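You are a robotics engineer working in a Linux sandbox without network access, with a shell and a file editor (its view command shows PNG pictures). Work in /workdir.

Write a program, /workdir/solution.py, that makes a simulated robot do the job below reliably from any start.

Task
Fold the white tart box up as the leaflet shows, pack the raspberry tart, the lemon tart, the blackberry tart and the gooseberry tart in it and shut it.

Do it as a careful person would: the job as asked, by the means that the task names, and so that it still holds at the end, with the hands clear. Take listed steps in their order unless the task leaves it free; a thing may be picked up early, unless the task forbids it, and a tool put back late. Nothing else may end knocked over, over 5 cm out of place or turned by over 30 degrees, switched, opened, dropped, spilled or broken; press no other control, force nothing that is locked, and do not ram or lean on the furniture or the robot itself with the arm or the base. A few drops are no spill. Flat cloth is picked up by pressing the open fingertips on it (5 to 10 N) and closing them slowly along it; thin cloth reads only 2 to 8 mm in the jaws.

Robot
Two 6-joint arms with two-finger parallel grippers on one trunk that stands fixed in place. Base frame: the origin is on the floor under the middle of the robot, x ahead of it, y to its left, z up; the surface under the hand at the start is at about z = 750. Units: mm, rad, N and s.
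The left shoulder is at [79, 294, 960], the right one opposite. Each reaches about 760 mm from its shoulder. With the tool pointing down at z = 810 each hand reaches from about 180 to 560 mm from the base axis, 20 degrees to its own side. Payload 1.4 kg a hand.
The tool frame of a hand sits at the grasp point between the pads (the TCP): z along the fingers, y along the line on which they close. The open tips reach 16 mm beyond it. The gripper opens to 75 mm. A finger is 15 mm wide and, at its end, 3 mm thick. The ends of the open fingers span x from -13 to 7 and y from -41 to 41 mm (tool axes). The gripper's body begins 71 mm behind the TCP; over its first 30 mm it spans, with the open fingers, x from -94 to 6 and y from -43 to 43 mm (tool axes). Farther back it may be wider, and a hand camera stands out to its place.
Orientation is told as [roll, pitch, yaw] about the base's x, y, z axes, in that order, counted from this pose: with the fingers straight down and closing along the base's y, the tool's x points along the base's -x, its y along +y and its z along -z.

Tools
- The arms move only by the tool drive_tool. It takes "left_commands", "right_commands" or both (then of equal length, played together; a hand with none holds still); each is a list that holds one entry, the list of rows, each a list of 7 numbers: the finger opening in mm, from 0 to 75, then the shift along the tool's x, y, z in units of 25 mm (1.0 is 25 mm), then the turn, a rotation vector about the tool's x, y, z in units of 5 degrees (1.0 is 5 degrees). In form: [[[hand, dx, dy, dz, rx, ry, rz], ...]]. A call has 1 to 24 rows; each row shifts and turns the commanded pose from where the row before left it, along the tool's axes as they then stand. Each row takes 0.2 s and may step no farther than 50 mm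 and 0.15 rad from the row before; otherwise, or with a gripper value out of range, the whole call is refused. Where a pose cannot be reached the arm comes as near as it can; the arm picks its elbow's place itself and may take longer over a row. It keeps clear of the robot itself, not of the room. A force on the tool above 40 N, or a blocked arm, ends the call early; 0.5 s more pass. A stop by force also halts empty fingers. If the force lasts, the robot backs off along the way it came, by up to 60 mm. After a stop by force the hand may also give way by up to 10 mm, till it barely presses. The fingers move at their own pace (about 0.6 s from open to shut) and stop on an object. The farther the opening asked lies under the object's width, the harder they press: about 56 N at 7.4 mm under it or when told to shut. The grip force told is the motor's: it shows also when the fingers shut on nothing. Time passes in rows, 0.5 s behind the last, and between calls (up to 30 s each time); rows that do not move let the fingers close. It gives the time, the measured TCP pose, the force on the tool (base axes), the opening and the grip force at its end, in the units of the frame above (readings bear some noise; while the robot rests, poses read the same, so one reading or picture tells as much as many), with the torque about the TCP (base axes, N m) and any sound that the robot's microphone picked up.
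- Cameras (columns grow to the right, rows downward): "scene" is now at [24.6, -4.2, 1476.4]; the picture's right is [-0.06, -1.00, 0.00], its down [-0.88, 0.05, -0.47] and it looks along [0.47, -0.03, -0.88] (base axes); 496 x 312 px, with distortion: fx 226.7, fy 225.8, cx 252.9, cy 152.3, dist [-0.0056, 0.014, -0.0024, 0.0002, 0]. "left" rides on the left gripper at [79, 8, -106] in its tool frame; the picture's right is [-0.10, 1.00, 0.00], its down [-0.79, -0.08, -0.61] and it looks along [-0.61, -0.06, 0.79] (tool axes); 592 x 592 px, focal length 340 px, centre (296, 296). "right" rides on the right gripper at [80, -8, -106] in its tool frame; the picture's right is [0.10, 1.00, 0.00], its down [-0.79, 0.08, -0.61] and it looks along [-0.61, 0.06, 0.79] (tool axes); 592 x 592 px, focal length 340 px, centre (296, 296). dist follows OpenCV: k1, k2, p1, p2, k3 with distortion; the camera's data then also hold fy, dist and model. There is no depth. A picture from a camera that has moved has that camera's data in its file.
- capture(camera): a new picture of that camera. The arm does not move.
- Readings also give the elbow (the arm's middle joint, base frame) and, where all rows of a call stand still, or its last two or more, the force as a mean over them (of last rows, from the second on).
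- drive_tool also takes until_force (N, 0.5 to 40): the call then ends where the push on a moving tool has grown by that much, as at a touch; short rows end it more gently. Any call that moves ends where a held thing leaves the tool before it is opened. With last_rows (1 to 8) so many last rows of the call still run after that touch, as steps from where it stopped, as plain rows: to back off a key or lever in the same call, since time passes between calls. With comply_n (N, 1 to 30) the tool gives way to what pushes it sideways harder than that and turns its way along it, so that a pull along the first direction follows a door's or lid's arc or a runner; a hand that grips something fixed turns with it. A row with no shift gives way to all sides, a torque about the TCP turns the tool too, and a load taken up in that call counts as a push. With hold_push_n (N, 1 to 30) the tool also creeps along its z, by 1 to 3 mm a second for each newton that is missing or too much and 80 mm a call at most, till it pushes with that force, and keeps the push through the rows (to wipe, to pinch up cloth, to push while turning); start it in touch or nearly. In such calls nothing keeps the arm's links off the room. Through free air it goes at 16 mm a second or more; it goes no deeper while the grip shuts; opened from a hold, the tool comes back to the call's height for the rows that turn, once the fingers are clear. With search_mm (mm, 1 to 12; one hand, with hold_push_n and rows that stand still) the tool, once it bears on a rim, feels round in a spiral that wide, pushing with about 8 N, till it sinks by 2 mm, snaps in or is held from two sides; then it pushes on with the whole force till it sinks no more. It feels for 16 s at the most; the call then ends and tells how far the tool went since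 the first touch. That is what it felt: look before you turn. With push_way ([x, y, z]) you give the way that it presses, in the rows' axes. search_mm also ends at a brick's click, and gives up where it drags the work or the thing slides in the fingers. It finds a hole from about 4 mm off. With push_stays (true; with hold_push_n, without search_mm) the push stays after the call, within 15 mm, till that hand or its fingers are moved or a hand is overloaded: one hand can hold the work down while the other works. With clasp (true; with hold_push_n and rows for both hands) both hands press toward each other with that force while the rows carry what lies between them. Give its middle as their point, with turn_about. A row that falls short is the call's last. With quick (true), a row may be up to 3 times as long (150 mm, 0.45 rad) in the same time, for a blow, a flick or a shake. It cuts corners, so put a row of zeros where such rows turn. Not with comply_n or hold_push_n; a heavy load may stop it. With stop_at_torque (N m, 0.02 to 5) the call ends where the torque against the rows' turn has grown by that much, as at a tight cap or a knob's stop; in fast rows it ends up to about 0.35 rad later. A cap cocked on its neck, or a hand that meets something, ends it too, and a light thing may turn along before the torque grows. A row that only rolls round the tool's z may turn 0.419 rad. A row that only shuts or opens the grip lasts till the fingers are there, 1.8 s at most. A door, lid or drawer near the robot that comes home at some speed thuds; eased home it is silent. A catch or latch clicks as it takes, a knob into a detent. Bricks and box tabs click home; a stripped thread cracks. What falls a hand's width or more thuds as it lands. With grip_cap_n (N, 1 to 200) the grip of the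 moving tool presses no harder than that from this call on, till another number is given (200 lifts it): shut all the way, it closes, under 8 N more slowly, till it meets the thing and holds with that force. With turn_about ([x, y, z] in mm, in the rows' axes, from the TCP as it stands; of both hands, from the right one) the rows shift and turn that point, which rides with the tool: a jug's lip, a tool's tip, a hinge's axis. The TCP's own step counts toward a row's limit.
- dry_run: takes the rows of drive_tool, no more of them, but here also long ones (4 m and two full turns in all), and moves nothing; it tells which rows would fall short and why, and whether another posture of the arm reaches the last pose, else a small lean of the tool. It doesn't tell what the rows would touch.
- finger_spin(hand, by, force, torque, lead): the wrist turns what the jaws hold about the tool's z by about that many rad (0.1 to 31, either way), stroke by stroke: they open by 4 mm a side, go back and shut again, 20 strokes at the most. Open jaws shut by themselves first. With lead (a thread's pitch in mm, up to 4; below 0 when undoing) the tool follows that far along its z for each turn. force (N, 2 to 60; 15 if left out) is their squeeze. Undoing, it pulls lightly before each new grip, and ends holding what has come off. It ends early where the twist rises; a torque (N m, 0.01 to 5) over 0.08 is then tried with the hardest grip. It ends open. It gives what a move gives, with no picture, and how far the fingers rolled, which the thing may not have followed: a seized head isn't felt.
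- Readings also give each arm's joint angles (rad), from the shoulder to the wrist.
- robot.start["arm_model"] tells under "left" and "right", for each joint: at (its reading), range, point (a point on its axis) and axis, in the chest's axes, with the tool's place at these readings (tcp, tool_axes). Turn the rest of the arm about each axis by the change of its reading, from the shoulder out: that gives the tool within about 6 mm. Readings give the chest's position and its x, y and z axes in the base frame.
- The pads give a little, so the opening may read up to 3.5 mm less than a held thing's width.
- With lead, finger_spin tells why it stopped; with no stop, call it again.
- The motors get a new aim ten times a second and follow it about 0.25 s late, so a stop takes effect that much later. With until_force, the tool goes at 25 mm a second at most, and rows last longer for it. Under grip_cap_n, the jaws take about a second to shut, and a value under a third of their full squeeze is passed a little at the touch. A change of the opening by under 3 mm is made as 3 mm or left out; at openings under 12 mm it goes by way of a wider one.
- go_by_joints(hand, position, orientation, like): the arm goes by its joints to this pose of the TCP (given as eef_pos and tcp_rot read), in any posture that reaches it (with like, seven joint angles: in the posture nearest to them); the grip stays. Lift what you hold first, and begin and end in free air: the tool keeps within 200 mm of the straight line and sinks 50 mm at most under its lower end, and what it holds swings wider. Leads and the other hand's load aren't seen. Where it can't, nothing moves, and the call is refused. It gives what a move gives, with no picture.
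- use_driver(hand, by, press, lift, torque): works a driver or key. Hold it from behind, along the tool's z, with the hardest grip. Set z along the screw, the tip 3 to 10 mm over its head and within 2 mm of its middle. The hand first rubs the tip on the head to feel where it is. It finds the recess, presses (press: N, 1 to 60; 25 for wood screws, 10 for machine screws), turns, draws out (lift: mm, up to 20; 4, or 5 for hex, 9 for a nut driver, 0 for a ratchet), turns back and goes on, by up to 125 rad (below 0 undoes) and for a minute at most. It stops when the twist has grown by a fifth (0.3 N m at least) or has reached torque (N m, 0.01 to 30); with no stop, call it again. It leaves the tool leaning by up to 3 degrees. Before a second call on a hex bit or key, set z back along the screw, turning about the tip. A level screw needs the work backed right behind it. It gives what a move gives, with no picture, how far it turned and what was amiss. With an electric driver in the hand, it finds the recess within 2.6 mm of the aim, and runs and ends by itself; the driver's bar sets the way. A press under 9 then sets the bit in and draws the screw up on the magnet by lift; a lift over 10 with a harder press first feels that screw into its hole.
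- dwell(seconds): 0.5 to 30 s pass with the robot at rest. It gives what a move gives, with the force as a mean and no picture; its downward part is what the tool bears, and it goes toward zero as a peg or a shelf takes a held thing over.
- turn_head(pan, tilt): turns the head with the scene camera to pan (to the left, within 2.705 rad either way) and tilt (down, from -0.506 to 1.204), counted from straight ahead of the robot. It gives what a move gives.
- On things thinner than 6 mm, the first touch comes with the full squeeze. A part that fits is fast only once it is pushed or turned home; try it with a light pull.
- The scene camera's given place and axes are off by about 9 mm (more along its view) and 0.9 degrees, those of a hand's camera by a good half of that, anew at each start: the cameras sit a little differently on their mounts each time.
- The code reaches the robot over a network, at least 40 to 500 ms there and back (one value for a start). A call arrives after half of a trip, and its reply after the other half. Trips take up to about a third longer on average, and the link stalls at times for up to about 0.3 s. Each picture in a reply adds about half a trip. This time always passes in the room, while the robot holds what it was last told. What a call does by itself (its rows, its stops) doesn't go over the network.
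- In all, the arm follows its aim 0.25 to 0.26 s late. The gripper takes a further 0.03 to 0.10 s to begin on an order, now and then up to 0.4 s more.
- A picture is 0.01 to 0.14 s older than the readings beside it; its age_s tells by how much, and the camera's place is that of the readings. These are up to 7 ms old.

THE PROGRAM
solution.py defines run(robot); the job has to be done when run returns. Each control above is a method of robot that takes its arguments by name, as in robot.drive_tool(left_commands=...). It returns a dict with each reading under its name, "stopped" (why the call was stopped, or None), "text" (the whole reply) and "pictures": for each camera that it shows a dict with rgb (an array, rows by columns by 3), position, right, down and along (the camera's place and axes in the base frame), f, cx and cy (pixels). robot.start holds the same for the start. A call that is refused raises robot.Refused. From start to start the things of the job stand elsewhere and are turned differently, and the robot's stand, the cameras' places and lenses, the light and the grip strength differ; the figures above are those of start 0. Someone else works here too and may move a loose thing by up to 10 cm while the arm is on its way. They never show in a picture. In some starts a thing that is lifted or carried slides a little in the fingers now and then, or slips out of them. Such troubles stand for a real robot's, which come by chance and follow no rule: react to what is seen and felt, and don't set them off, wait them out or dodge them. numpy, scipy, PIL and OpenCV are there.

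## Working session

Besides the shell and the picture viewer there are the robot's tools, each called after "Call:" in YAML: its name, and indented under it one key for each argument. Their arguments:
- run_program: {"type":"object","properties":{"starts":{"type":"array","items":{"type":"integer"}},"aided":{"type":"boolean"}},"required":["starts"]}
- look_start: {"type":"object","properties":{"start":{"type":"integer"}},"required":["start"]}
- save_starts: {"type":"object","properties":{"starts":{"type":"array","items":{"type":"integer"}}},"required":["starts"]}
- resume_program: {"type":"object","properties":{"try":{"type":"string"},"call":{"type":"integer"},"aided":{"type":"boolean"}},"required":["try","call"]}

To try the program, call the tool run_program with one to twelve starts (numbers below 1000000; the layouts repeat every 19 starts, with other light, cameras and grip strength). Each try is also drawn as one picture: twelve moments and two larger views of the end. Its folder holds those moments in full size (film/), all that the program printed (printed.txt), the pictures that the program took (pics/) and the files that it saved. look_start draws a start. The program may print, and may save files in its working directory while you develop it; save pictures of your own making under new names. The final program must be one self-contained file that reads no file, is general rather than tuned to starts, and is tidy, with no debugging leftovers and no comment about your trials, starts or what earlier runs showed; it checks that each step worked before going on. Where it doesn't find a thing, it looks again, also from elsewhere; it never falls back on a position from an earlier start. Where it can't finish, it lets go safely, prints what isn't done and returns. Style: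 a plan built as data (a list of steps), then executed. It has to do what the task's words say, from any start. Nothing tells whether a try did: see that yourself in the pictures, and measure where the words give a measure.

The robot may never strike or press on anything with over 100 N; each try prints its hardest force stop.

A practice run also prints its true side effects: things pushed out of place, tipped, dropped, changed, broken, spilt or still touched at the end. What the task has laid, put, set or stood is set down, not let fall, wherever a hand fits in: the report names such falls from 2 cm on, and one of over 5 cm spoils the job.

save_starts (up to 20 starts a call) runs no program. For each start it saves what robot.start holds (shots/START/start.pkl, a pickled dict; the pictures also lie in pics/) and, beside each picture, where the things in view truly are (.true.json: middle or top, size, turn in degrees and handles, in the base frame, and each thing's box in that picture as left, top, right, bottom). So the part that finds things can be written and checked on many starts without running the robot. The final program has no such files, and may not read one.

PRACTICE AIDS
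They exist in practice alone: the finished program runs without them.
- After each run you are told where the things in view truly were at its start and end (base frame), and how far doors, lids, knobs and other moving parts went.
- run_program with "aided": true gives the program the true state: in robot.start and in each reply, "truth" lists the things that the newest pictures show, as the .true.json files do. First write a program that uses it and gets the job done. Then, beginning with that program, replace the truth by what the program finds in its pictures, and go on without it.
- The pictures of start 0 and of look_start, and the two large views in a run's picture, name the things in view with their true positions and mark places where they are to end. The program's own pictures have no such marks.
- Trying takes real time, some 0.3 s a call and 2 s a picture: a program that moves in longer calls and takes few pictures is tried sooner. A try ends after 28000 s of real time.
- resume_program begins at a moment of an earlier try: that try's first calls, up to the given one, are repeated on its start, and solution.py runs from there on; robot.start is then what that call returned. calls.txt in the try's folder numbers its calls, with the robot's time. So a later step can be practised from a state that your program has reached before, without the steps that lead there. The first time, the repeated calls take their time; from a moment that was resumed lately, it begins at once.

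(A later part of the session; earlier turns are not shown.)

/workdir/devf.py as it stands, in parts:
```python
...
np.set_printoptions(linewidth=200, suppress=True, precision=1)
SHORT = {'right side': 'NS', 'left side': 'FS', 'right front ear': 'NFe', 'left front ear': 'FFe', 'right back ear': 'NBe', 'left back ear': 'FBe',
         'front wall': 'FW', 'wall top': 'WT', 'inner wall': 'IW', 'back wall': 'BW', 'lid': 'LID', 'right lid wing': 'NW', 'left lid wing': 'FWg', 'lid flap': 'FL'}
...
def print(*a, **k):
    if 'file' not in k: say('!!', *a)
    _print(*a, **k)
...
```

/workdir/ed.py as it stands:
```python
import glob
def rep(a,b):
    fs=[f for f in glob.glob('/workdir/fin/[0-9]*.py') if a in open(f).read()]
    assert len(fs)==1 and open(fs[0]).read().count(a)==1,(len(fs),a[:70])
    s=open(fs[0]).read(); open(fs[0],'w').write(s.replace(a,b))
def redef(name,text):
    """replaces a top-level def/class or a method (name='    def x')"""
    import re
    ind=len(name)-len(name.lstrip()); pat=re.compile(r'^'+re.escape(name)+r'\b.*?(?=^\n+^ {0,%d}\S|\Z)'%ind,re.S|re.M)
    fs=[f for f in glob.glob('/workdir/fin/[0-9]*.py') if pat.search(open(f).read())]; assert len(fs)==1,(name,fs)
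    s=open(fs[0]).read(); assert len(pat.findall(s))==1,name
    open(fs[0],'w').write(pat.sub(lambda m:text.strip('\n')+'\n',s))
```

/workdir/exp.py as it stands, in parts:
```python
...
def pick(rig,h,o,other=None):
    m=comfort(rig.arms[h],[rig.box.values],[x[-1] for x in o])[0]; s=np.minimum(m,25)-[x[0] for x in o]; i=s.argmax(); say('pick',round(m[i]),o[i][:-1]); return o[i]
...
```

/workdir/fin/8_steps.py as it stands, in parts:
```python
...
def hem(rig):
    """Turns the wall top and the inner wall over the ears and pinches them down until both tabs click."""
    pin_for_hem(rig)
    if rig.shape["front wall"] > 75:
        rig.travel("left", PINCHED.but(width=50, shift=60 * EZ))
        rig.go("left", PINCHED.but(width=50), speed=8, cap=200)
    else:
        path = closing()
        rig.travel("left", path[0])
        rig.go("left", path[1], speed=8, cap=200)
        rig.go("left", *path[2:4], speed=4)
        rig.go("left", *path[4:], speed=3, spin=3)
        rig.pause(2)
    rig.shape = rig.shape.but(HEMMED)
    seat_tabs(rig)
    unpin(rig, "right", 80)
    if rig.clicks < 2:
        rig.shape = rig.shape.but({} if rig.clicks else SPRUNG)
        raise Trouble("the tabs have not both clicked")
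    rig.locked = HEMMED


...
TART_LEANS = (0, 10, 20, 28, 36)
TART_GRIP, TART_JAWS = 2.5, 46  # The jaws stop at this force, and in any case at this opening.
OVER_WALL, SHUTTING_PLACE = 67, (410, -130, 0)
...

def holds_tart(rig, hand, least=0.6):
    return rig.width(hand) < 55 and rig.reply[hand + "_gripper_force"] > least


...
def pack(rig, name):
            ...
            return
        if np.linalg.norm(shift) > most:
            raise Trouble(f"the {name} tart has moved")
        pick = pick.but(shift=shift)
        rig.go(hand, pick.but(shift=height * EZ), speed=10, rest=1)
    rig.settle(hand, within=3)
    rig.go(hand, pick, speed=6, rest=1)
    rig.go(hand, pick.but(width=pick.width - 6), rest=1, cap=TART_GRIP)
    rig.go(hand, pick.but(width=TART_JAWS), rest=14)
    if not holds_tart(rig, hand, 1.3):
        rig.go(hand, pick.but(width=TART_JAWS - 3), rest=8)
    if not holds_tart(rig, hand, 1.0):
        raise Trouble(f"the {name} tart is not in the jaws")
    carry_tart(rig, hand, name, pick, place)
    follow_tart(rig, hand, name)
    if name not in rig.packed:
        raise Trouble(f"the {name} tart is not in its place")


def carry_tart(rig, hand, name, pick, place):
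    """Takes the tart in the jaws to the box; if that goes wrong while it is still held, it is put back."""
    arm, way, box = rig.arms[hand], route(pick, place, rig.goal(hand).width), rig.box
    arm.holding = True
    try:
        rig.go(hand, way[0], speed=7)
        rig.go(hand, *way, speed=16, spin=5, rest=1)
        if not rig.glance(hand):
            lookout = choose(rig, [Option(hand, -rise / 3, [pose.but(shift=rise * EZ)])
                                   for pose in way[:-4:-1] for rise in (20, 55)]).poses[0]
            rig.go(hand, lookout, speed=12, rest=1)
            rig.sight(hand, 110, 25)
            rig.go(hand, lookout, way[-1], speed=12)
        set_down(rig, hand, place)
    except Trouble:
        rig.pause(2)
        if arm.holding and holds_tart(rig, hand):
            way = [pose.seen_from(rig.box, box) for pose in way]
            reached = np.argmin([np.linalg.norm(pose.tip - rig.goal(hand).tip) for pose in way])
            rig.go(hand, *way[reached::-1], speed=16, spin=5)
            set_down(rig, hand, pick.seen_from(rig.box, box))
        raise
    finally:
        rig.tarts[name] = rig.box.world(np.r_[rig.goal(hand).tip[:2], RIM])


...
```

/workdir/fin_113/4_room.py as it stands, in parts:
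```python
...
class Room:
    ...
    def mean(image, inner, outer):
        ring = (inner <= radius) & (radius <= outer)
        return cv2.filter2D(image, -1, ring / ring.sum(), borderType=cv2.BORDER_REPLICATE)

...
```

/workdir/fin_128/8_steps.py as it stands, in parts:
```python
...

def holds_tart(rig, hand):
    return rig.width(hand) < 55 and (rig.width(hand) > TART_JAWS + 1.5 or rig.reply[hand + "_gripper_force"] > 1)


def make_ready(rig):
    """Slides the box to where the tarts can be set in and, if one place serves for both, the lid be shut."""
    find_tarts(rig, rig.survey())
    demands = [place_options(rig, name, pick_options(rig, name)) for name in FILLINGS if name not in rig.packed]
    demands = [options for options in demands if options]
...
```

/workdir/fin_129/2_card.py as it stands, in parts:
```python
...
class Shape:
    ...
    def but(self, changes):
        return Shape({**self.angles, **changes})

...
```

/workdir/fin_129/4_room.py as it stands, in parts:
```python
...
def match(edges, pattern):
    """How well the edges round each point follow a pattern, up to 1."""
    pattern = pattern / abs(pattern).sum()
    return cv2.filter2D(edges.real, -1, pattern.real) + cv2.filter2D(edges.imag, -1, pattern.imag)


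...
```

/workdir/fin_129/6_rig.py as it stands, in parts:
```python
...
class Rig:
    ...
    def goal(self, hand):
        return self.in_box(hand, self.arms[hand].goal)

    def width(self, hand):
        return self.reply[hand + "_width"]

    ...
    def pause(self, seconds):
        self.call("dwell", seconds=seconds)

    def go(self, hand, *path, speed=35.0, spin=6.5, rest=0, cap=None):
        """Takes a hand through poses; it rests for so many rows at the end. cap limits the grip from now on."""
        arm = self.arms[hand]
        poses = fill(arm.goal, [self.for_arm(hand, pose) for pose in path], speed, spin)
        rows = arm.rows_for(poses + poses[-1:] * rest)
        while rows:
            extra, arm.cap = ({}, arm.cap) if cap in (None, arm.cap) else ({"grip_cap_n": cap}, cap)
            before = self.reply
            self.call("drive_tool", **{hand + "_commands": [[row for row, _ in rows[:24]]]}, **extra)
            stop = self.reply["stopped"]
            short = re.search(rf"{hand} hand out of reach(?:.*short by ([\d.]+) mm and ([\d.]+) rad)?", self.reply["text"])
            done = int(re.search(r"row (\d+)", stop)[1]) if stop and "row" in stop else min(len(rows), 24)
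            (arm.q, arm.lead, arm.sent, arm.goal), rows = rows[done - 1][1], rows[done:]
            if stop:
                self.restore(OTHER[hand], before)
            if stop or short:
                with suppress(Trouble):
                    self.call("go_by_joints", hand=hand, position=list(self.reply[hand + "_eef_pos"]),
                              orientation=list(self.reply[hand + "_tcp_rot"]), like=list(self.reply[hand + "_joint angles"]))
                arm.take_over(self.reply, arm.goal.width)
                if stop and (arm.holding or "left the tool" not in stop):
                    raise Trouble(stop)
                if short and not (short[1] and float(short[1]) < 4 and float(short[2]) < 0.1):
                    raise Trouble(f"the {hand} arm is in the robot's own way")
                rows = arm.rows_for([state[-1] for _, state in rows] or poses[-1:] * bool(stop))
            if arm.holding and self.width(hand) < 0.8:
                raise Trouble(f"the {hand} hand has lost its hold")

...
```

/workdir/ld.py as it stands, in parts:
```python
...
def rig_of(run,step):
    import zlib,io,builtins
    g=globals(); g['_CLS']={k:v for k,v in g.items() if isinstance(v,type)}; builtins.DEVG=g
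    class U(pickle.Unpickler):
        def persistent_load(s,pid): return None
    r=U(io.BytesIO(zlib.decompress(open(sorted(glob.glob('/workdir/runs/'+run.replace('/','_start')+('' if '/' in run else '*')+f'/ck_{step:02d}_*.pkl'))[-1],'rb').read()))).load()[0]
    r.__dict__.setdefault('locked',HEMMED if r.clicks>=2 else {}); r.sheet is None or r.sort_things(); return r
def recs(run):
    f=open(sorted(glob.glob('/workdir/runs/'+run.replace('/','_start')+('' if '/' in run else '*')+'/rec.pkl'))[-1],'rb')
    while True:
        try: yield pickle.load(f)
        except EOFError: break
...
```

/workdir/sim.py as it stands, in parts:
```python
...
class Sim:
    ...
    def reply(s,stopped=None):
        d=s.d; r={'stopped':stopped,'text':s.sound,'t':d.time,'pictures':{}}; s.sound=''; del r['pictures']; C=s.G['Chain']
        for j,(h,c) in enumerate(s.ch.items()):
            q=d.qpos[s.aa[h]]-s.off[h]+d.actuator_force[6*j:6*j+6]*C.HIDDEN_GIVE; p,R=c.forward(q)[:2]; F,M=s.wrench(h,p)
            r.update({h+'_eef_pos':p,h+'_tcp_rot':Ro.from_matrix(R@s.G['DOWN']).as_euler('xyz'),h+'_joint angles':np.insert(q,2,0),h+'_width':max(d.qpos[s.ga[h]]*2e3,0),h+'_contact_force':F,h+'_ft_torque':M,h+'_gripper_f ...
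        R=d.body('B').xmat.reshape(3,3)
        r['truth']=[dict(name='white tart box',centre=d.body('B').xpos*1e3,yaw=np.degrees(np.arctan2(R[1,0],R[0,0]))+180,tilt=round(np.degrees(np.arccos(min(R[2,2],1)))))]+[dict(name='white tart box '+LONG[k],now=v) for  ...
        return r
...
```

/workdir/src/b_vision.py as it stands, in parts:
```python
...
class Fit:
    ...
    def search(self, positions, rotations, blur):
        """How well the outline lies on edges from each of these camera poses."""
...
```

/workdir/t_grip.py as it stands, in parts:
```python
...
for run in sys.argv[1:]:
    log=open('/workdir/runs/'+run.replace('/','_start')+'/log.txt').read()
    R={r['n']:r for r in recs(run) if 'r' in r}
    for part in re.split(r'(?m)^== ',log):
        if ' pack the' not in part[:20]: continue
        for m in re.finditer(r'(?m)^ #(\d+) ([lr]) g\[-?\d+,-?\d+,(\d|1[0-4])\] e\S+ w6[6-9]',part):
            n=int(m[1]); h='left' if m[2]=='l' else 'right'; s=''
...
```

View /workdir/v/a.png

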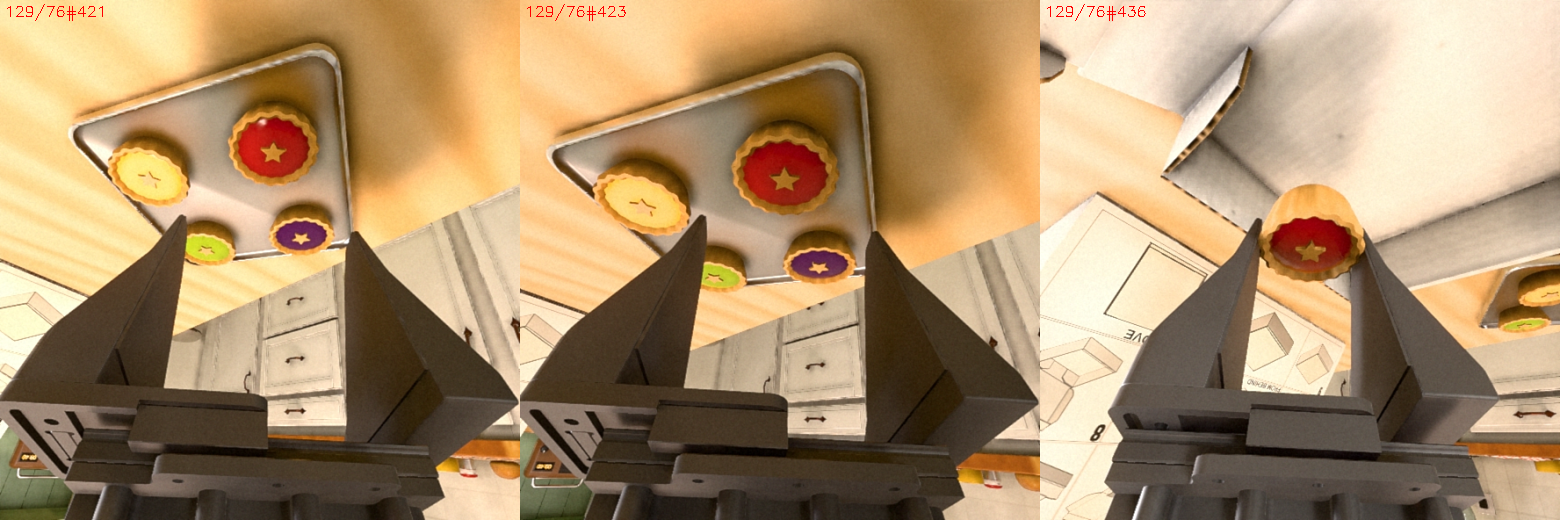

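```bash
cd /workdir; cat > t_grip2.py <<'EOF'
from ld import *
import re
for run in sys.argv[1:]:
    try: log=open('/workdir/runs/'+run.replace('/','_start')+'/log.txt').read()
    except Exception: continue
    R={r['n']:r for r in recs(run) if 'r' in r}; out=[]
    for part in re.split(r'(?m)^== ',log):
        if ' pack the' not in part[:20]: continue
        for m in re.finditer(r'(?m)^ #(\d+) ([lr]) g\[-?\d+,-?\d+,(\d|1[0-4])\] e\S+ w6[6-9]',part):
            n=int(m[1]); h='left' if m[2]=='l' else 'right'; r=R[n+1]['r']; p=R[n]['r']
            st=re.search(r'row (\d+)',r['stopped'] or '')
            out.append(f"{m[2]}{r[h+'_width']:.1f}/{r[h+'_gripper_force']:.1f}"+(f"!{st[1]}" if st else '')+f"({r['t']-p['t']:.1f})")
    if out: print(run,' '.join(out))
EOF
python3 t_grip2.py $(ls -d runs/12[89]_* runs/11[568]_* | sed 's/runs\///; s/_start/\//'); python3 - <<'EOF'
from ld import *
for r in recs('129/76'):
    if r.get('n')==427 and 'r' in r: print(r['r']['text'][:900])
EOF
```

```text
115/10 l48.2/2.3(4.7) l47.7/1.7(4.5) l44.9/4.7(4.8)
115/16 l47.6/2.4(4.6) l48.0/1.6(4.5) l47.5/2.0(4.6) r46.5/2.6(4.9)
115/17 l46.6/1.7(5.1) l46.2/2.3(5.0) l46.6/1.5(5.0) l47.4/2.2(4.9)
115/3 l47.6/2.4(4.5) l47.6/1.7(4.7) l44.4/3.9!15(4.8) l47.6/1.8(4.6)
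116/15 r47.5/2.1(4.8) r46.7/2.9(4.6) r48.2/1.9(4.6) r47.1/2.4(4.8)
116/20 r47.7/2.2(4.8) l45.8/2.7(4.9) l48.1/1.3(4.7) l46.6/3.0(4.6)
116/21 l48.2/2.4(4.9) l46.4/2.7(5.1) l46.4/2.7(5.1)
116/30 l47.5/2.1(4.8) r47.6/2.0(4.8) l45.9/3.0(5.0) r44.3/4.3(5.1)
116/31 l47.7/2.3(4.7) l46.6/2.9(5.1) l46.6/2.9(5.1) l46.6/3.2(5.1)
116/32 l46.5/3.1(4.9) l47.7/2.3(4.8) l46.5/3.1(4.8)
118/44 r46.5/3.0(5.1) r46.8/2.6(4.8) r46.5/3.3(5.1) r46.4/3.0(5.0)
118/45 r44.4/3.5(4.8) r43.0/4.3!11(4.0) r46.3/2.1(4.9) r44.0/3.3(4.9)
118/46 l47.4/1.8(4.6) l43.8/4.8(4.8) l46.4/2.5(5.0) l47.4/2.3(4.9)
118/48 l47.7/2.4(4.6) l48.2/2.1(4.6) l47.7/1.6(4.8)
118/50 l45.6/3.3(4.5) l46.2/3.3(4.6) r45.6/4.5(4.8) l47.6/2.8(4.7)
118/52 l47.8/2.6(4.9) r47.6/2.5(4.7) r45.7/3.0(5.1) l45.7/3.5(5.1) l48.2/2.4(5.0)
118/55 l43.7/4.8(4.7) l46.6/2.1(4.8) l46.6/2.6(4.7) l48.1/1.3(4.7)
118/56 r47.2/2.4(5.0) l44.7/3.3(4.7) r47.5/1.7(4.8) l54.8/3.6(8.6) r43.5/4.7(4.7)
128/57 r46.4/3.7(4.9) l46.1/2.6(4.9) l46.1/3.3(4.9) l44.1/0.1(5.3) l46.7/2.2(4.9)
128/58 r42.8/5.0!10(3.6) l46.4/2.5(5.1) r43.0/1.6!12(4.6) l41.6/2.2!4(2.9) l45.6/3.0(4.9)
128/61 l46.0/2.9(4.8) l42.1/6.3!10(3.9) l46.4/2.0(5.0)
128/62 l42.5/4.9!10(3.9) l42.0/5.1!10(3.8) l46.5/2.4(5.3) l45.5/2.6(5.2)
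128/63 r46.8/3.0(5.0) r44.3/4.5(4.7) r46.8/2.8(4.9) r46.5/2.7(4.9)
128/66 l46.4/2.3(5.0) l44.1/5.1(4.7) l46.8/2.3(5.0) l46.4/2.4(4.8)
128/68 r46.4/3.2(4.8) r47.7/1.6(4.6) r46.5/2.4(4.8) r47.6/2.4(4.8)
128/70 l46.5/2.1(4.8) l44.7/3.9(4.6) l43.2/5.5(4.8) l46.5/2.5(4.8)
128/71 r46.5/2.8(5.1) r46.5/2.9(5.0) l46.2/3.4(4.8) r46.5/2.6(5.0)
128/73 l46.6/2.1(4.8) l45.7/3.2(4.8) r47.5/2.0(4.8) l46.1/3.2(4.8) l46.1/3.2(4.8)
129/58 r46.2/1.9!7(3.6) r46.2/2.0!7(3.5) l46.6/2.4(4.9) l46.2/2.1(4.8)
129/60 l46.7/2.2(4.8) l46.7/1.9(4.7) l46.4/2.0(4.8) l46.7/1.9(4.6)
129/62 l46.0/2.5!8(3.6) l47.5/1.5(5.0) r46.5/1.9!8(3.2) l46.8/2.5!8(3.3)
129/74 l46.7/2.7(4.9) l46.6/2.7(4.9) l47.6/1.2(4.6) l45.4/3.5!7(3.3)
129/76 r46.0/1.5!7(3.5) l46.6/3.0(4.9) l46.4/2.9(4.7) l47.5/1.7(4.8)
129/78 l46.7/2.2(4.9) l47.3/1.7(5.0)
129/83 r46.5/2.5(4.8) l46.0/7.8!8(3.0) r47.5/1.9(4.6) l47.5/1.3(4.6)
129/84 l47.5/2.3(4.7) l48.0/1.7(4.9) l47.5/1.6(4.9) l48.0/1.6(4.9)
129/86 l47.4/1.1(4.5) l48.0/1.9(4.7) l47.4/1.9(5.0) l48.0/1.4(4.7) l47.7/1.9(4.5) l45.6/2.9!5(3.3) l48.0/2.1(4.7)
129/88 l47.9/1.4(4.8) l47.5/1.6(4.8) r47.5/1.2(4.8) l48.3/2.0(4.9)
129/91 r46.6/2.8(4.6) r48.0/2.2(4.6) r47.5/1.5(4.7) r47.0/2.1(4.8)
129/94 r47.9/1.7(4.9) r47.6/1.5(4.6) l47.9/2.8(5.0) l46.2/2.0(5.1) r47.3/2.6(4.7)
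t: 1245.9
left_eef_pos: [233.5, 402.9, 950.9]
left_tcp_rot: [-0.021, 0.002, -0.011]
left_contact_force: [-0.1, 0.3, -0.2]
left_mean force: [-0.06, 0.01, 0.06]
left_ft_torque: [0.04, -0.04, 0.03]
left_width: 75.0
left_gripper_force: 0.0
left_joint angles: [-0.452, -0.105, 0.0, 2.04, 1.215, 1.553, -0.464]
left_elbow: [53.0, 297.1, 1222.9]
right_eef_pos: [335.7, 201.9, 783.3]
right_tcp_rot: [-0.004, -0.427, 0.632]
right_contact_force: [-1.9, -3.2, 1.2]
right_mean force: [-0.18, 0.22, 2.39]
right_ft_torque: [0.1, 0.02, 0.03]
right_width: 46.0
right_gripper_force: 1.5
right_joint angles: [1.093, 1.227, 0.0, 0.693, 0.836, 1.759, 0.424]
right_elbow: [184.1, -62.0, 1049.1]
right joints allow a turn about the tool's z of: [1.571, -2.443]
chest position: [0.0, -0.1, 959.9]
chest axes: [[1.0, 0.0, 0.0], [0.0, 1.0, 0.0], [0.0, 0.0, 1.0]]
head pan, tilt: [-0.098, 1.098]
stopped in row 7 (right hand):
```

```bash
cd /workdir; python3 - <<'EOF'
from ed import *
rep("TART_GRIP, TART_JAWS = 2.5, 46  #","TART_GRIP, TART_JAWS = 2.5, 47  #")
rep('''def holds_tart(rig, hand, least=0.6):
    return rig.width(hand) < 55 and rig.reply[hand + "_gripper_force"] > least
''','''def holds_tart(rig, hand):
    """Whether the jaws press on something of a tart's width. So light a grip is read more than once."""
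    forces = []
    for _ in range(3):
        rig.pause(0.5)
        forces.append(rig.reply[hand + "_gripper_force"])
    return rig.width(hand) < 55 and np.mean(forces) > 0.55
''')
rep('''    rig.go(hand, pick.but(width=TART_JAWS), rest=14)
    if not holds_tart(rig, hand, 1.3):
        rig.go(hand, pick.but(width=TART_JAWS - 3), rest=8)
    if not holds_tart(rig, hand, 1.0):
''','''    slack = rig.width(hand) - rig.goal(hand).width
    rig.go(hand, pick.but(width=TART_JAWS - np.clip(slack, -2, 1) - rig.attempt // 2))
    rig.pause(2)
    if not holds_tart(rig, hand):
''')
rep('''        rig.pause(2)
        if arm.holding and holds_tart''','''        if arm.holding and holds_tart''')
EOF
python3 - <<'EOF'
from ld import *
import re
for run in '128/57 128/58 128/61 128/62 129/58 129/60 129/62 129/74 129/76 129/78 129/83 129/84 129/86 129/88 129/91 129/94'.split():
    log=open('/workdir/runs/'+run.replace('/','_start')+'/log.txt').read()
    R={r['n']:r for r in recs(run) if 'r' in r}; out=[]
    for part in re.split(r'(?m)^== ',log):
        if ' pack the' not in part[:20]: continue
        for m in re.finditer(r'(?m)^ #(\d+) ([lr]) g\[-?\d+,-?\d+,(\d|1[0-4])\] e\S+ w(6[6-9]\S*) G(\S+)',part): out.append(m[2]+m[4])
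    e=[r['r']['left_gripper_force'] for r in R.values() if 40<r['r']['left_width']<70 and r['r']['left_gripper_force']<1.5]
    print(run,*out,np.round(np.percentile(e,[50,75,90]),2))
EOF
sed -n '95,225p' fin/8_steps.py
```

```text
128/57 r69.0 l67.9 l67.9 l69.0 l69.0 [0.1 0.2 0.8]
128/58 r66.4 l68.9 r68.9 l69.1 l67.4 [0.1 0.1 0.9]
128/61 l67.5 l67.9 l69.0 [0.  0.1 0.1]
128/62 l69.0 l68.8 l69.0 l67.5 [0.1 0.1 0.1]
129/58 r67.6 r68.0 l69.1 l67.4 [0.1 0.2 0.5]
129/60 l69.1 l67.5 l67.5 l68.0 [0.1 0.1 0.2]
129/62 l69.0 l66.0 r66.0 l66.0 [0.1 0.2 0.7]
129/74 l69.0 l67.6 l69.0 l68.6 [0.1 0.1 0.2]
129/76 r67.5 l68.8 l67.6 l66.0 [0.1 0.1 0.1]
129/78 l68.4 l67.6 [0.1 0.1 0.2]
129/83 r68.5 l67.8 r66.0 l66.0 [0.  0.1 0.3]
129/84 l69.0 l67.6 l66.0 l67.5 [0.  0.1 0.2]
129/86 l69.0 l67.5 l69.0 l67.5 l69.0 l67.8 l67.5 [0.1 0.1 1.3]
129/88 l67.6 l66.1 r66.1 l67.6 [0.1 0.7 1.3]
129/91 r67.9 r67.4 r66.0 r68.4 [0.1 0.2 0.4]
129/94 r67.7 r66.0 l69.0 l69.0 r69.0 [0.1 0.2 0.3]

# ---------------------------------------------------------------- the sides


class Pinch:
    """A hand over a flat side wall, with one finger on the base and the other beyond the wall's edge."""

    def __init__(self, grip):
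        panel = PANELS[grip.name]
        self.grip, self.out, self.axis, self.length = grip, panel.out, panel.axis, panel.length
        self.hinge = panel.hinge + panel.axis * grip.along + EZ * CARD / 2
        self.rotation = grip.on(Shape({grip.name: 90})).rotation

    def pose(self, inside, roll, width, height=0, press=0, jaws=None):
        """The inner tip stands so far inside the crease, and the hand is rolled about it."""
        tilt = about(self.axis, roll)
        return Pose(self.hinge - inside * self.out + height * EZ + tilt @ self.out * width / 2, tilt @ self.rotation,
                    width if jaws is None else jaws, -press * EZ)

    def span(self, inside, angle, overlap, length=None):
        """Roll and opening for the wall at this angle, with its edge (or a point nearer) so far up the outer finger."""
        x, z = np.array([cos(angle), sin(angle)]) * (length or self.length) + (inside, 0)
        width = np.sqrt(x * x + z * z - overlap * overlap)
        return np.degrees(np.arctan2(z, x) - np.arctan2(overlap, width)), width

    def biting(self, angle, overlap, width=None, out=0):
        """The upright hand with the wall's edge so far up its outer finger."""
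        width = overlap / np.tan(np.radians(angle)) + CARD / sin(angle) if width is None else width
        edge = self.hinge + self.out * (self.length * cos(angle) + CARD / 2 * sin(angle))
        return Pose(edge + self.out * (out - width / 2) + EZ * (self.length * sin(angle) - CARD - overlap), self.rotation, width)


def pinch_options(rig, sides):
    options = []
    for side in sides:
        for grip in grips(side, (-45, -22, 0, 22, 45), (-12, 0, 12)):
            pinch = Pinch(grip)
            poses = [pinch.pose(20, 0, 75, 30), pinch.pose(20, -2, 75), pinch.pose(14, 34, 58),
                     grip.around(Shape({side: 50}), Shape({side: 90}), 50).back(45)]
            if min(rig.shape.but({side: 0}).gap(pose.balls()[8:], family(side)) for pose in poses) > 3:
                cost = abs(grip.along) / 10 + abs(grip.lean) / 2
                options += [Option(hand, cost + (hand == "left") * 2, poses, pinch) for hand in HANDS]
    return options


def nick(rig, hand, pinch, angle):
    """Pinches a wall by its edge and rolls the hand, so that the crease keeps a first bend."""
    flat, press = angle < 5, 14
    roll, overlap, squeeze = (-2.2, 0, 13) if flat else (-0.5, pinch.length * sin(angle) + 0.5, 8)
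    top = 38 + 1.2 * angle
    rig.go(hand, pinch.pose(20, roll, 75, 6), speed=6, rest=2)
    rig.glance(hand, 12, 3)
    rig.go(hand, pinch.pose(20, roll, 75, 5), rest=1)
    rig.settle(hand)
    rig.go(hand, pinch.pose(20, roll, 75), pinch.pose(20, roll, 75, press=press), speed=3, rest=2)
    press += np.clip(0.6 * (22 - rig.reply[hand + "_contact_force"][2]), -4, 6)
    closing = [pinch.pose(20 + flat * (width - 75) / 4, roll, width, press=press) for width in (72, 69, *range(68, 59, -1))]
    rig.go(hand, *closing[:2], speed=99, cap=200)
    rig.go(hand, *(pose.but(width=0) for pose in closing[2:]), speed=99, rest=2, cap=squeeze)
    width = rig.width(hand)
    inside = width - pinch.length * cos(angle)
    if inside > 5:
        path = [pinch.pose(inside, early, width, 0, press, 0) for early in np.arange(roll, 3, 0.6)]
        path += [pinch.pose(inside, *pinch.span(inside, now, overlap), 0, press, 0) for now in np.arange(angle + 6, top + 1, 2)]
        rig.go(hand, *path, speed=99, rest=20)
        roll = pinch.span(inside, top, overlap)[0]
    inside = max(inside, 5)
    opening = np.linspace(rig.width(hand), 75, 5)[1:]
    rig.go(hand, *(pinch.pose(inside, roll, width, press=5) for width in opening), speed=99, cap=200)
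    rig.go(hand, pinch.pose(inside, roll, 75), pinch.pose(inside, roll, 75, 8), pinch.pose(inside, 0, 75, 8),
           pinch.pose(20, 0, 75, 30), spin=5)
    rig.shape = rig.shape.but({pinch.grip.name: rest_after(top)})


def bite(rig, hand, pinch, angle):
    """Shuts the upright jaws on a wall that stands up a little, which draws it upright between them."""
    overlap, grip = min(pinch.length * sin(angle) - 4, 14), pinch.grip
    width = pinch.biting(angle, overlap).width
    rig.go(hand, pinch.biting(angle, overlap, 75, 10), speed=5, rest=1)
    rig.go(hand, pinch.biting(angle, overlap, width + 6, 3), speed=4, rest=2, cap=200)
    path = [pinch.biting(now, overlap) for now in (angle, angle, *np.arange(angle, 88.1, 2))]
    rig.go(hand, *(pose.but(width=(pose.width - 12) * (pose.width > 24)) for pose in path), speed=99)
    rig.pause(4)
    rig.shape = rig.shape.but({grip.name: 50 if rig.width(hand) > 1 else angle})
    let_side_go(rig, hand, Grip(grip.name, grip.along, pinch.length - overlap, grip.lean, grip.flip))


def raise_side(rig, sides):
    """Brings the handiest of these side walls a stage further up."""
    options = pinch_options(rig, sides)
    if max(rig.shape[side] for side in SIDES) > 35:
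        ground = np.r_[ON_TABLE * [1, 0.8, 1], [PANELS[sides[0]].out * 150]]
        arrange(rig, [options], (385, -225, -10), ground=ground)
    for i, option in enumerate(options):
        pinch = option.detail
        depth = rig.room.depth[rig.room.cells(rig.box.world(pinch.hinge + 57 * pinch.out))]
        options[i] = option._replace(cost=option.cost + 2 * max(0, 5 - depth) - rig.shape[pinch.grip.name])
    hand, _, poses, pinch = choose(rig, options)
    side = pinch.grip.name
    rig.park(OTHER[hand])
    rig.travel(hand, poses[0])
    rig.sight(hand)
    (bite if rig.shape[side] > 14.5 else nick)(rig, hand, pinch, rig.shape[side])
    rig.inspect({side: (0, 64)})


def fold_side(rig, side):
    """Folds a side wall far over, so that it springs back upright."""
    stages = [rig.shape.but({side: angle}) for angle in (90, 120, 150, 88)]
    options = grip_options(rig.shape, grips(side, (-45, -20, 0, 20, 45), range(-40, 41, 10), 28), stages, 56)
    option = take_side_to(rig, options, (385, -230, -10) if side == "far side" else (360, -215, -20))
    hand, grip = option.hand, option.detail[0]
    lead(rig, hand, grip, stages[0], stages[2], 4, press=4)
    rig.pause(8)
    lead(rig, hand, grip, stages[2], stages[3], 7, press=2)
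    leave(rig, hand, grip.on(stages[3]))
    rig.shape = rig.shape.but({side: 87} | dict.fromkeys(family(side)[1:], -14))
    rig.inspect({side: (44, 100)})


def stand_sides(rig, count):
    """Works on the side walls until so many of them stand."""
    for _ in range(10):
        low = sorted((side for side in SIDES if rig.shape[side] < 80), key=lambda side: -rig.shape[side])
        if len(low) <= len(SIDES) - count:
            return
        if rig.shape[low[0]] > 35:
            fold_side(rig, low[0])
        else:
            raise_side(rig, low)
    raise Trouble("the side wall does not stay up")
```

```bash
cd /workdir; python3 - <<'EOF'
from ed import *
rep('''    slack = rig.width(hand) - rig.goal(hand).width
    rig.go(hand, pick.but(width=TART_JAWS - np.clip(slack, -2, 1) - rig.attempt // 2))
    rig.pause(2)
''','''    rig.go(hand, pick.but(width=TART_JAWS - rig.attempt // 2), rest=14)
''')
EOF
for s in 58 83 94 78; do echo "--- $s"; sed -n '/^== 2 /,/^== 4 /p' runs/129_start$s/log.txt | grep -B4 -A2 "^!#" | sed 's/B\[[^]]*\]//; s/stopped in //; s/; the commanded.*//' | cut -c1-125; done
```

```text
--- 58
 #56 r g[104,0,7] e[0,0,1] w75.0 G0 F[-1,0,2]  FS4
 #57 r g[104,0,2] e[-1,-2,3] w75.0 G0 F[2,2,24]  FS4
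 #58 r g[102,0,2] e[1,-2,3] w69.3 G0 F[4,1,22]  FS4
 #59 r g[100,0,2] e[3,-2,4] w68.0 G11 F[4,1,21]  FS5
!#60 row 24 (right hand): the force on the tool passed its limit at 40 N (the readings are from after th
 #61 r g[101,-1,19] e[0,0,0] w57.1 G0 F[-1,0,2]  FS12
!! stand one side up: row 24 (right hand): the force on the tool passed its limit at 40 N (the readings are from after the st
--- 83
 #60 r g[104,0,8] e[1,1,1] w75.0 G0 F[-5,0,2]  FS9
 #61 r g[104,0,3] e[-1,0,1] w74.8 G0 F[3,1,23]  FS9
 #62 r g[101,0,3] e[0,0,2] w69.2 G4 F[4,1,22]  FS10
 #63 r g[96,0,3] e[4,0,3] w66.8 G8 F[4,1,22]  FS12
!#64 row 22 (right hand): the force on the tool passed its limit at 40 N (the readings are from after th
 #65 r g[98,2,15] e[0,0,0] w51.0 G0 F[1,-1,2]  FS12
!! stand one side up: row 22 (right hand): the force on the tool passed its limit at 40 N (the readings are from after the st
--
 #76 r g[104,0,8] e[0,0,-1] w75.0 G0 F[-6,2,1]  FS12
 #77 r g[104,0,3] e[-2,0,1] w74.8 G0 F[4,-1,26]  FS12
 #78 r g[101,0,3] e[0,0,2] w68.5 G0 F[5,-1,20]  FS12
 #79 r g[96,0,3] e[5,-1,2] w65.8 G9 F[-1,0,18]  FS14
!#80 row 23 (right hand): the force on the tool passed its limit at 40 N (the readings are from after th
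 #81 r g[98,-1,16] e[0,0,0] w52.0 G0 F[1,0,0]  FS16
!! stand one side up: row 23 (right hand): the force on the tool passed its limit at 40 N (the readings are from after the st
--- 94
 #71 r g[104,0,8] e[-1,1,-1] w74.8 G0 F[5,1,-3]  FS9
 #72 r g[104,0,3] e[-2,1,0] w74.5 G0 F[2,-1,20]  FS9
 #73 r g[101,0,3] e[-1,2,1] w70.4 G12 F[5,-2,19]  FS10
 #74 r g[96,0,3] e[2,1,1] w70.4 G11 F[5,-2,19]  FS11
!#75 row 24 (right hand): the force on the tool passed its limit at 40 N (the readings are from after th
 #76 r g[95,-1,16] e[0,0,0] w54.7 G0 F[-1,-1,0]  FS14
!! stand one side up: row 24 (right hand): the force on the tool passed its limit at 40 N (the readings are from after the st
--
 #87 r g[104,0,8] e[0,1,0] w74.8 G0 F[-5,-1,2]  FS14
 #88 r g[104,0,3] e[-2,1,1] w74.5 G0 F[2,-2,24]  FS14
 #89 r g[101,0,3] e[-1,1,1] w68.7 G2 F[3,-1,19]  FS14
 #90 r g[96,0,3] e[2,2,1] w64.9 G9 F[4,-3,20]  FS16
!#91 row 24 (right hand): the force on the tool passed its limit at 40 N (the readings are from after th
 #92 r g[97,-1,16] e[0,0,0] w47.3 G0 F[-1,0,1]  FS16
!! stand one side up: row 24 (right hand): the force on the tool passed its limit at 40 N (the readings are from after the st
--- 78
 #91 r g[104,0,7] e[1,1,1] w75.0 G0 F[-6,-5,1]  NBe-16 NFe-15 NS88
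 #92 r g[104,0,2] e[-1,1,2] w74.9 G0 F[2,1,24]  NBe-16 NFe-15 NS88
 #93 r g[102,0,2] e[-1,2,2] w69.5 G3 F[0,0,20]  NBe-16 NFe-15 NS88
 #94 r g[100,0,2] e[1,3,2] w68.8 G12 F[-1,-3,19]  NBe-16 NFe-15 NS88
!#96 row 5 (right hand): the force on the tool passed its limit at 40 N (the readings are from after the
 #97 r g[97,0,19] e[0,0,0] w58.1 G0 F[1,1,2]  FS15 NBe-16 NFe-15 NS88
!! stand the other side up: row 5 (right hand): the force on the tool passed its limit at 40 N (the readings are from after t
```

```bash
cd /workdir; cat > t_nick.py <<'EOF'
from ld import *
import re
for run in sys.argv[1:]:
    L=open('/workdir/runs/'+run.replace('/','_start')+'/log.txt').read().split('\n'); R={r['n']:r for r in recs(run) if 'r' in r}
    for i,l in enumerate(L):
        m=re.match(r' #(\d+) ([lr]) g\[(-?9\d|-?10[01]),-?\d+,[2-5]\] e\S+ w([67]\d\.\d) G(\d+) F\[\S+,(\d+)\]',l)
        if m and int(m[5])>5 and int(m[1])<260 and re.match(r' #\d+ [lr] g\[-?10[0-3],',L[i-1]):
            n=int(m[1]); h='left' if m[2]=='l' else 'right'; side='FS' if int(m[3])>0 else 'NS'
            def ang(r):
                for t in r.get('truth',[]):
                    if t['name'].endswith('left side' if side=='FS' else 'right side') and 'now' in t: return round(t['now'])
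            s=''
            for k in (n,n+1,n+2):
                r=R[k]['r']; st=re.search(r'row (\d+)',r['stopped'] or '')
                s+=f" | w{r[h+'_width']:.0f} F{np.round(r[h+'_contact_force']).astype(int)} a{ang(r)}"+(f" STOP{st[1]}" if st else '')
                if st: break
            print(run,m[2],side,s.replace('  ',' '))
EOF
python3 t_nick.py $(ls -d runs/129_* | sed 's/runs\///; s/_start/\//')
```

```text
129/58 r FS  | w70 F[ 3 5 19] a1 | w36 F[-1 0 16] a4 | w1 F[-2 -1 9] a4
129/58 r FS  | w68 F[ 3 3 21] a5 | w57 F[-4 -2 3] a12 STOP24
129/58 r FS  | w67 F[ 4 2 21] a14 | w45 F[ 3 4 10] a34 | w45 F[ 2 2 11] a33
129/58 r NS  | w65 F[-6 -3 24] a1 | w25 F[-1 2 10] a12 | w0 F[1 1 7] a12
129/58 r NS  | w68 F[-2 -8 24] a13 | w45 F[-7 -1 13] a32 | w43 F[-1 -2 14] a33
129/60 r NS  | w66 F[-5 1 19] a0 | w42 F[-4 -2 12] a7 | w0 F[4 3 5] a7
129/60 r NS  | w64 F[-4 2 24] a10 | w58 F[-2 -2 23] a49 | w58 F[-1 -1 22] a49
129/60 r FS  | w70 F[ 3 1 19] a2 | w64 F[ 4 1 21] a38 | w0 F[ 3 2 11] a16
129/62 r NS  | w67 F[-1 5 21] a0 | w52 F[-4 -1 14] a10 | w0 F[4 0 6] a10
129/62 r NS  | w66 F[-5 4 21] a13 | w29 F[-6 -2 7] a13 | w0 F[-5 -2 3] a13
129/62 r NS  | w66 F[-4 2 20] a14 | w45 F[-8 -1 9] a32 | w44 F[-6 -1 10] a32
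129/62 r FS  | w68 F[ 6 1 18] a1 | w59 F[ 0 1 22] a35 | w0 F[-1 4 16] a14
129/62 r FS  | w66 F[ 6 -1 21] a15 | w52 F[ 2 2 24] a49 | w52 F[ 0 2 26] a49
129/74 r NS  | w66 F[-2 -2 22] a0 | w36 F[-2 -1 12] a4 | w0 F[-3 -1 8] a4
129/74 r NS  | w67 F[-4 -5 23] a5 | w30 F[-1 -2 14] a6 | w0 F[3 1 9] a6
129/74 r NS  | w67 F[-5 -4 24] a7 | w24 F[ 1 -1 13] a6 | w0 F[ 2 -1 9] a6
129/74 r NS  | w67 F[-6 -4 25] a8 | w56 F[-4 -3 18] a39 | w0 F[-1 -2 8] a15
129/74 r FS  | w68 F[ 5 -2 21] a1 | w41 F[ 1 0 17] a12 | w0 F[-1 1 9] a12
129/74 r FS  | w70 F[ 5 -3 20] a14 | w53 F[ 3 -3 16] a47 | w53 F[ 3 -2 16] a47
129/76 r NS  | w64 F[-2 4 21] a0 | w32 F[-4 -3 11] a7 | w0 F[3 0 8] a7
129/76 r NS  | w67 F[-6 3 22] a8 | w37 F[-2 -1 12] a10 | w0 F[ 1 -2 6] a10
129/76 r NS  | w67 F[-5 4 20] a11 | w32 F[-7 -2 11] a14 | w0 F[4 2 7] a13
129/76 r NS  | w64 F[-5 2 20] a15 | w45 F[-7 -2 12] a36 | w45 F[-6 -1 13] a36
129/76 r FS  | w70 F[ 6 0 20] a1 | w37 F[-2 0 16] a12 | w1 F[ 0 2 11] a12
129/76 r FS  | w66 F[ 6 0 20] a14 | w45 F[ 4 1 15] a39 | w45 F[ 2 -1 16] a39
129/78 r NS  | w66 F[-6 0 21] a0 | w49 F[ 0 0 16] a12 | w0 F[-5 -3 8] a12
129/78 r FS  | w69 F[-2 -2 19] a1 | w63 F[ 1 0 20] a38 | w58 F[-3 -3 3] a15 STOP5
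129/83 r FS  | w68 F[ 2 3 20] a1 | w48 F[-1 2 20] a9 | w0 F[ 1 -1 10] a9
129/83 r FS  | w67 F[ 3 3 22] a12 | w51 F[-3 -2 4] a12 STOP22
129/83 r FS  | w66 F[-1 0 18] a14 | w52 F[-4 -1 3] a16 STOP23
129/83 r NS  | w68 F[-3 -5 24] a1 | w62 F[-5 -3 20] a38 | w0 F[0 1 7] a14
129/83 r NS  | w67 F[-4 -8 27] a15 | w46 F[-7 -4 14] a34 | w46 F[-5 -3 14] a34
129/84 r FS  | w68 F[ 3 4 19] a1 | w45 F[-1 2 20] a10 | w0 F[-3 -1 11] a10
129/84 r FS  | w67 F[ 3 4 20] a12 | w45 F[ 1 2 16] a32 | w41 F[ 2 3 15] a32
129/84 r FS  | w64 F[ 2 4 19] a15 | w45 F[ 1 4 17] a38 | w45 F[ 0 3 16] a38
129/84 r NS  | w66 F[-6 3 19] a1 | w16 F[ 1 -1 6] a11 | w0 F[-5 -2 5] a11
129/84 r NS  | w64 F[-7 4 26] a12 | w47 F[-7 0 11] a36 | w45 F[-4 -1 13] a35
129/86 r FS  | w69 F[ 5 3 20] a1 | w22 F[-3 0 16] a13 | w0 F[-1 3 13] a13
129/86 r FS  | w60 F[ 6 1 20] a15 | w49 F[ 1 1 21] a48 | w49 F[ 2 1 20] a48
129/86 r NS  | w66 F[-6 2 21] a0 | w60 F[-6 -1 17] a37 | w0 F[-1 -2 7] a13
129/86 r NS  | w64 F[-6 4 21] a14 | w45 F[-8 0 12] a34 | w45 F[-7 0 13] a34
129/88 r FS  | w69 F[ 1 0 20] a0 | w63 F[ 1 -1 22] a37 | w0 F[-3 -2 9] a15
129/88 r NS  | w66 F[-5 2 21] a0 | w53 F[-5 -2 14] a12 | w1 F[4 1 6] a12
129/88 r NS  | w66 F[-5 7 24] a14 | w53 F[-5 0 17] a48 | w53 F[-4 -2 18] a48
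129/91 r FS  | w69 F[ 6 0 20] a1 | w59 F[ 1 0 18] a13 | w0 F[ 0 3 14] a13
129/91 r FS  | w67 F[ 5 0 22] a15 | w53 F[ 6 0 15] a46 | w47 F[ 4 -1 14] a38
129/91 r NS  | w69 F[-5 -3 20] a1 | w62 F[-5 -2 21] a38 | w0 F[-6 1 6] a13
129/91 r NS  | w66 F[-4 -4 27] a15 | w60 F[-3 -2 23] a53 | w60 F[ 0 -2 21] a54
129/94 r FS  | w70 F[ 4 -3 20] a1 | w43 F[ 2 -1 16] a7 | w0 F[1 1 8] a7
129/94 r FS  | w70 F[ 4 -4 20] a11 | w35 F[ 3 0 12] a9 | w0 F[3 1 6] a9
129/94 r FS  | w70 F[ 4 -3 19] a11 | w55 F[-3 0 2] a14 STOP24
129/94 r FS  | w65 F[ 3 -4 20] a16 | w47 F[-2 0 2] a16 STOP24
129/94 r NS  | w66 F[-7 5 24] a0 | w44 F[ 1 -1 14] a12 | w0 F[-1 -1 6] a12
129/94 r NS  | w67 F[-6 4 23] a13 | w46 F[-5 -1 12] a14 | w0 F[-5 -1 4] a14
```

```bash
cd /workdir; for s in 86 62 94 83; do echo "--- $s"; sed -n '/^== 4 /,$p' runs/129_start$s/log.txt | grep "^==\|^!\|^?" | sed 's/ B\[.*//; s/stopped in //; s/; the commanded.*//; s/(the readings.*//' | cut -c1-120 | awk '/^==/{h=$0;next}{if(h)print h; h=""; print}'; done
```

```text
--- 86
== 7 lock the inner wall #268 t753
!#275 row 21 (left hand): the held thing left the tool
!#283  heard: click, click
== 17 pack the lemon tart #452 t1322
? #469 locate failed r15
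? #471 locate failed r110
!! pack the lemon tart: the box is not where it should be
? #501 locate failed r15
== 18 pack the blackberry tart #510 t1467
? #527 locate failed r15
? #529 locate failed r110
!! pack the blackberry tart: the box is not where it should be
? #560 locate failed r15
== 19 pack the gooseberry tart #569 t1612
!#583 row 5 (left hand): the held thing left the tool
? #589 locate failed r15
? #591 locate failed r110
!! pack the gooseberry tart: the box is not where it should be
== 20 see that all four are in #628 t1762
? #630 locate failed r45
? #632 locate failed r45
== 21 shut the lid #657 t1833
!! The box is folded, packed and shut.
--- 62
== 7 lock the inner wall #255 t758
!#262 row 21 (left hand): the held thing left the tool
!#273  heard: click, click
== 13 press the far wing in #398 t1235
!#407 row 5 (right hand): the force on the tool passed its limit at 42 N 
!#424 row 8 (right hand): the force on the tool passed its limit at 41 N 
!#441 row 8 (right hand): the force on the tool passed its limit at 45 N 
== 14 fold the flap in #450 t1357
! travel share right 0.67
== 16 pack the raspberry tart #464 t1403
!! pack the raspberry tart: the raspberry tart has moved
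!#489 row 8 (left hand): the held thing left the tool
== 18 pack the blackberry tart #523 t1558
!#535 row 8 (right hand): the held thing left the tool
== 19 pack the gooseberry tart #546 t1612
!#559 row 8 (left hand): the held thing left the tool
== 21 shut the lid #575 t1688
!! The box is folded, packed and shut.
--- 94
== 7 lock the inner wall #300 t881
!#315  heard: click, click
== 18 pack the blackberry tart #504 t1478
!#518 row 5 (left hand): the held thing left the tool
!! pack the blackberry tart: row 5 (left hand): the held thing left the tool
== 21 shut the lid #575 t1663
! travel share right 0.66
!! The box is folded, packed and shut.
--- 83
== 4 turn the four ears in #162 t416
! travel share left 0.64
== 7 lock the inner wall #264 t713
!#271 row 21 (left hand): the held thing left the tool
!#282  heard: click, click
== 17 pack the lemon tart #449 t1247
!#462 row 8 (left hand): the held thing left the tool
!! pack the lemon tart: the left hand cannot reach far enough
== 18 pack the blackberry tart #486 t1327
? #501 locate failed r15
!#507 row 5 (right hand): the held thing left the tool
== 20 see that all four are in #536 t1430
? #538 locate failed r45
== 21 shut the lid #567 t1503
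!! The box is folded, packed and shut.
```

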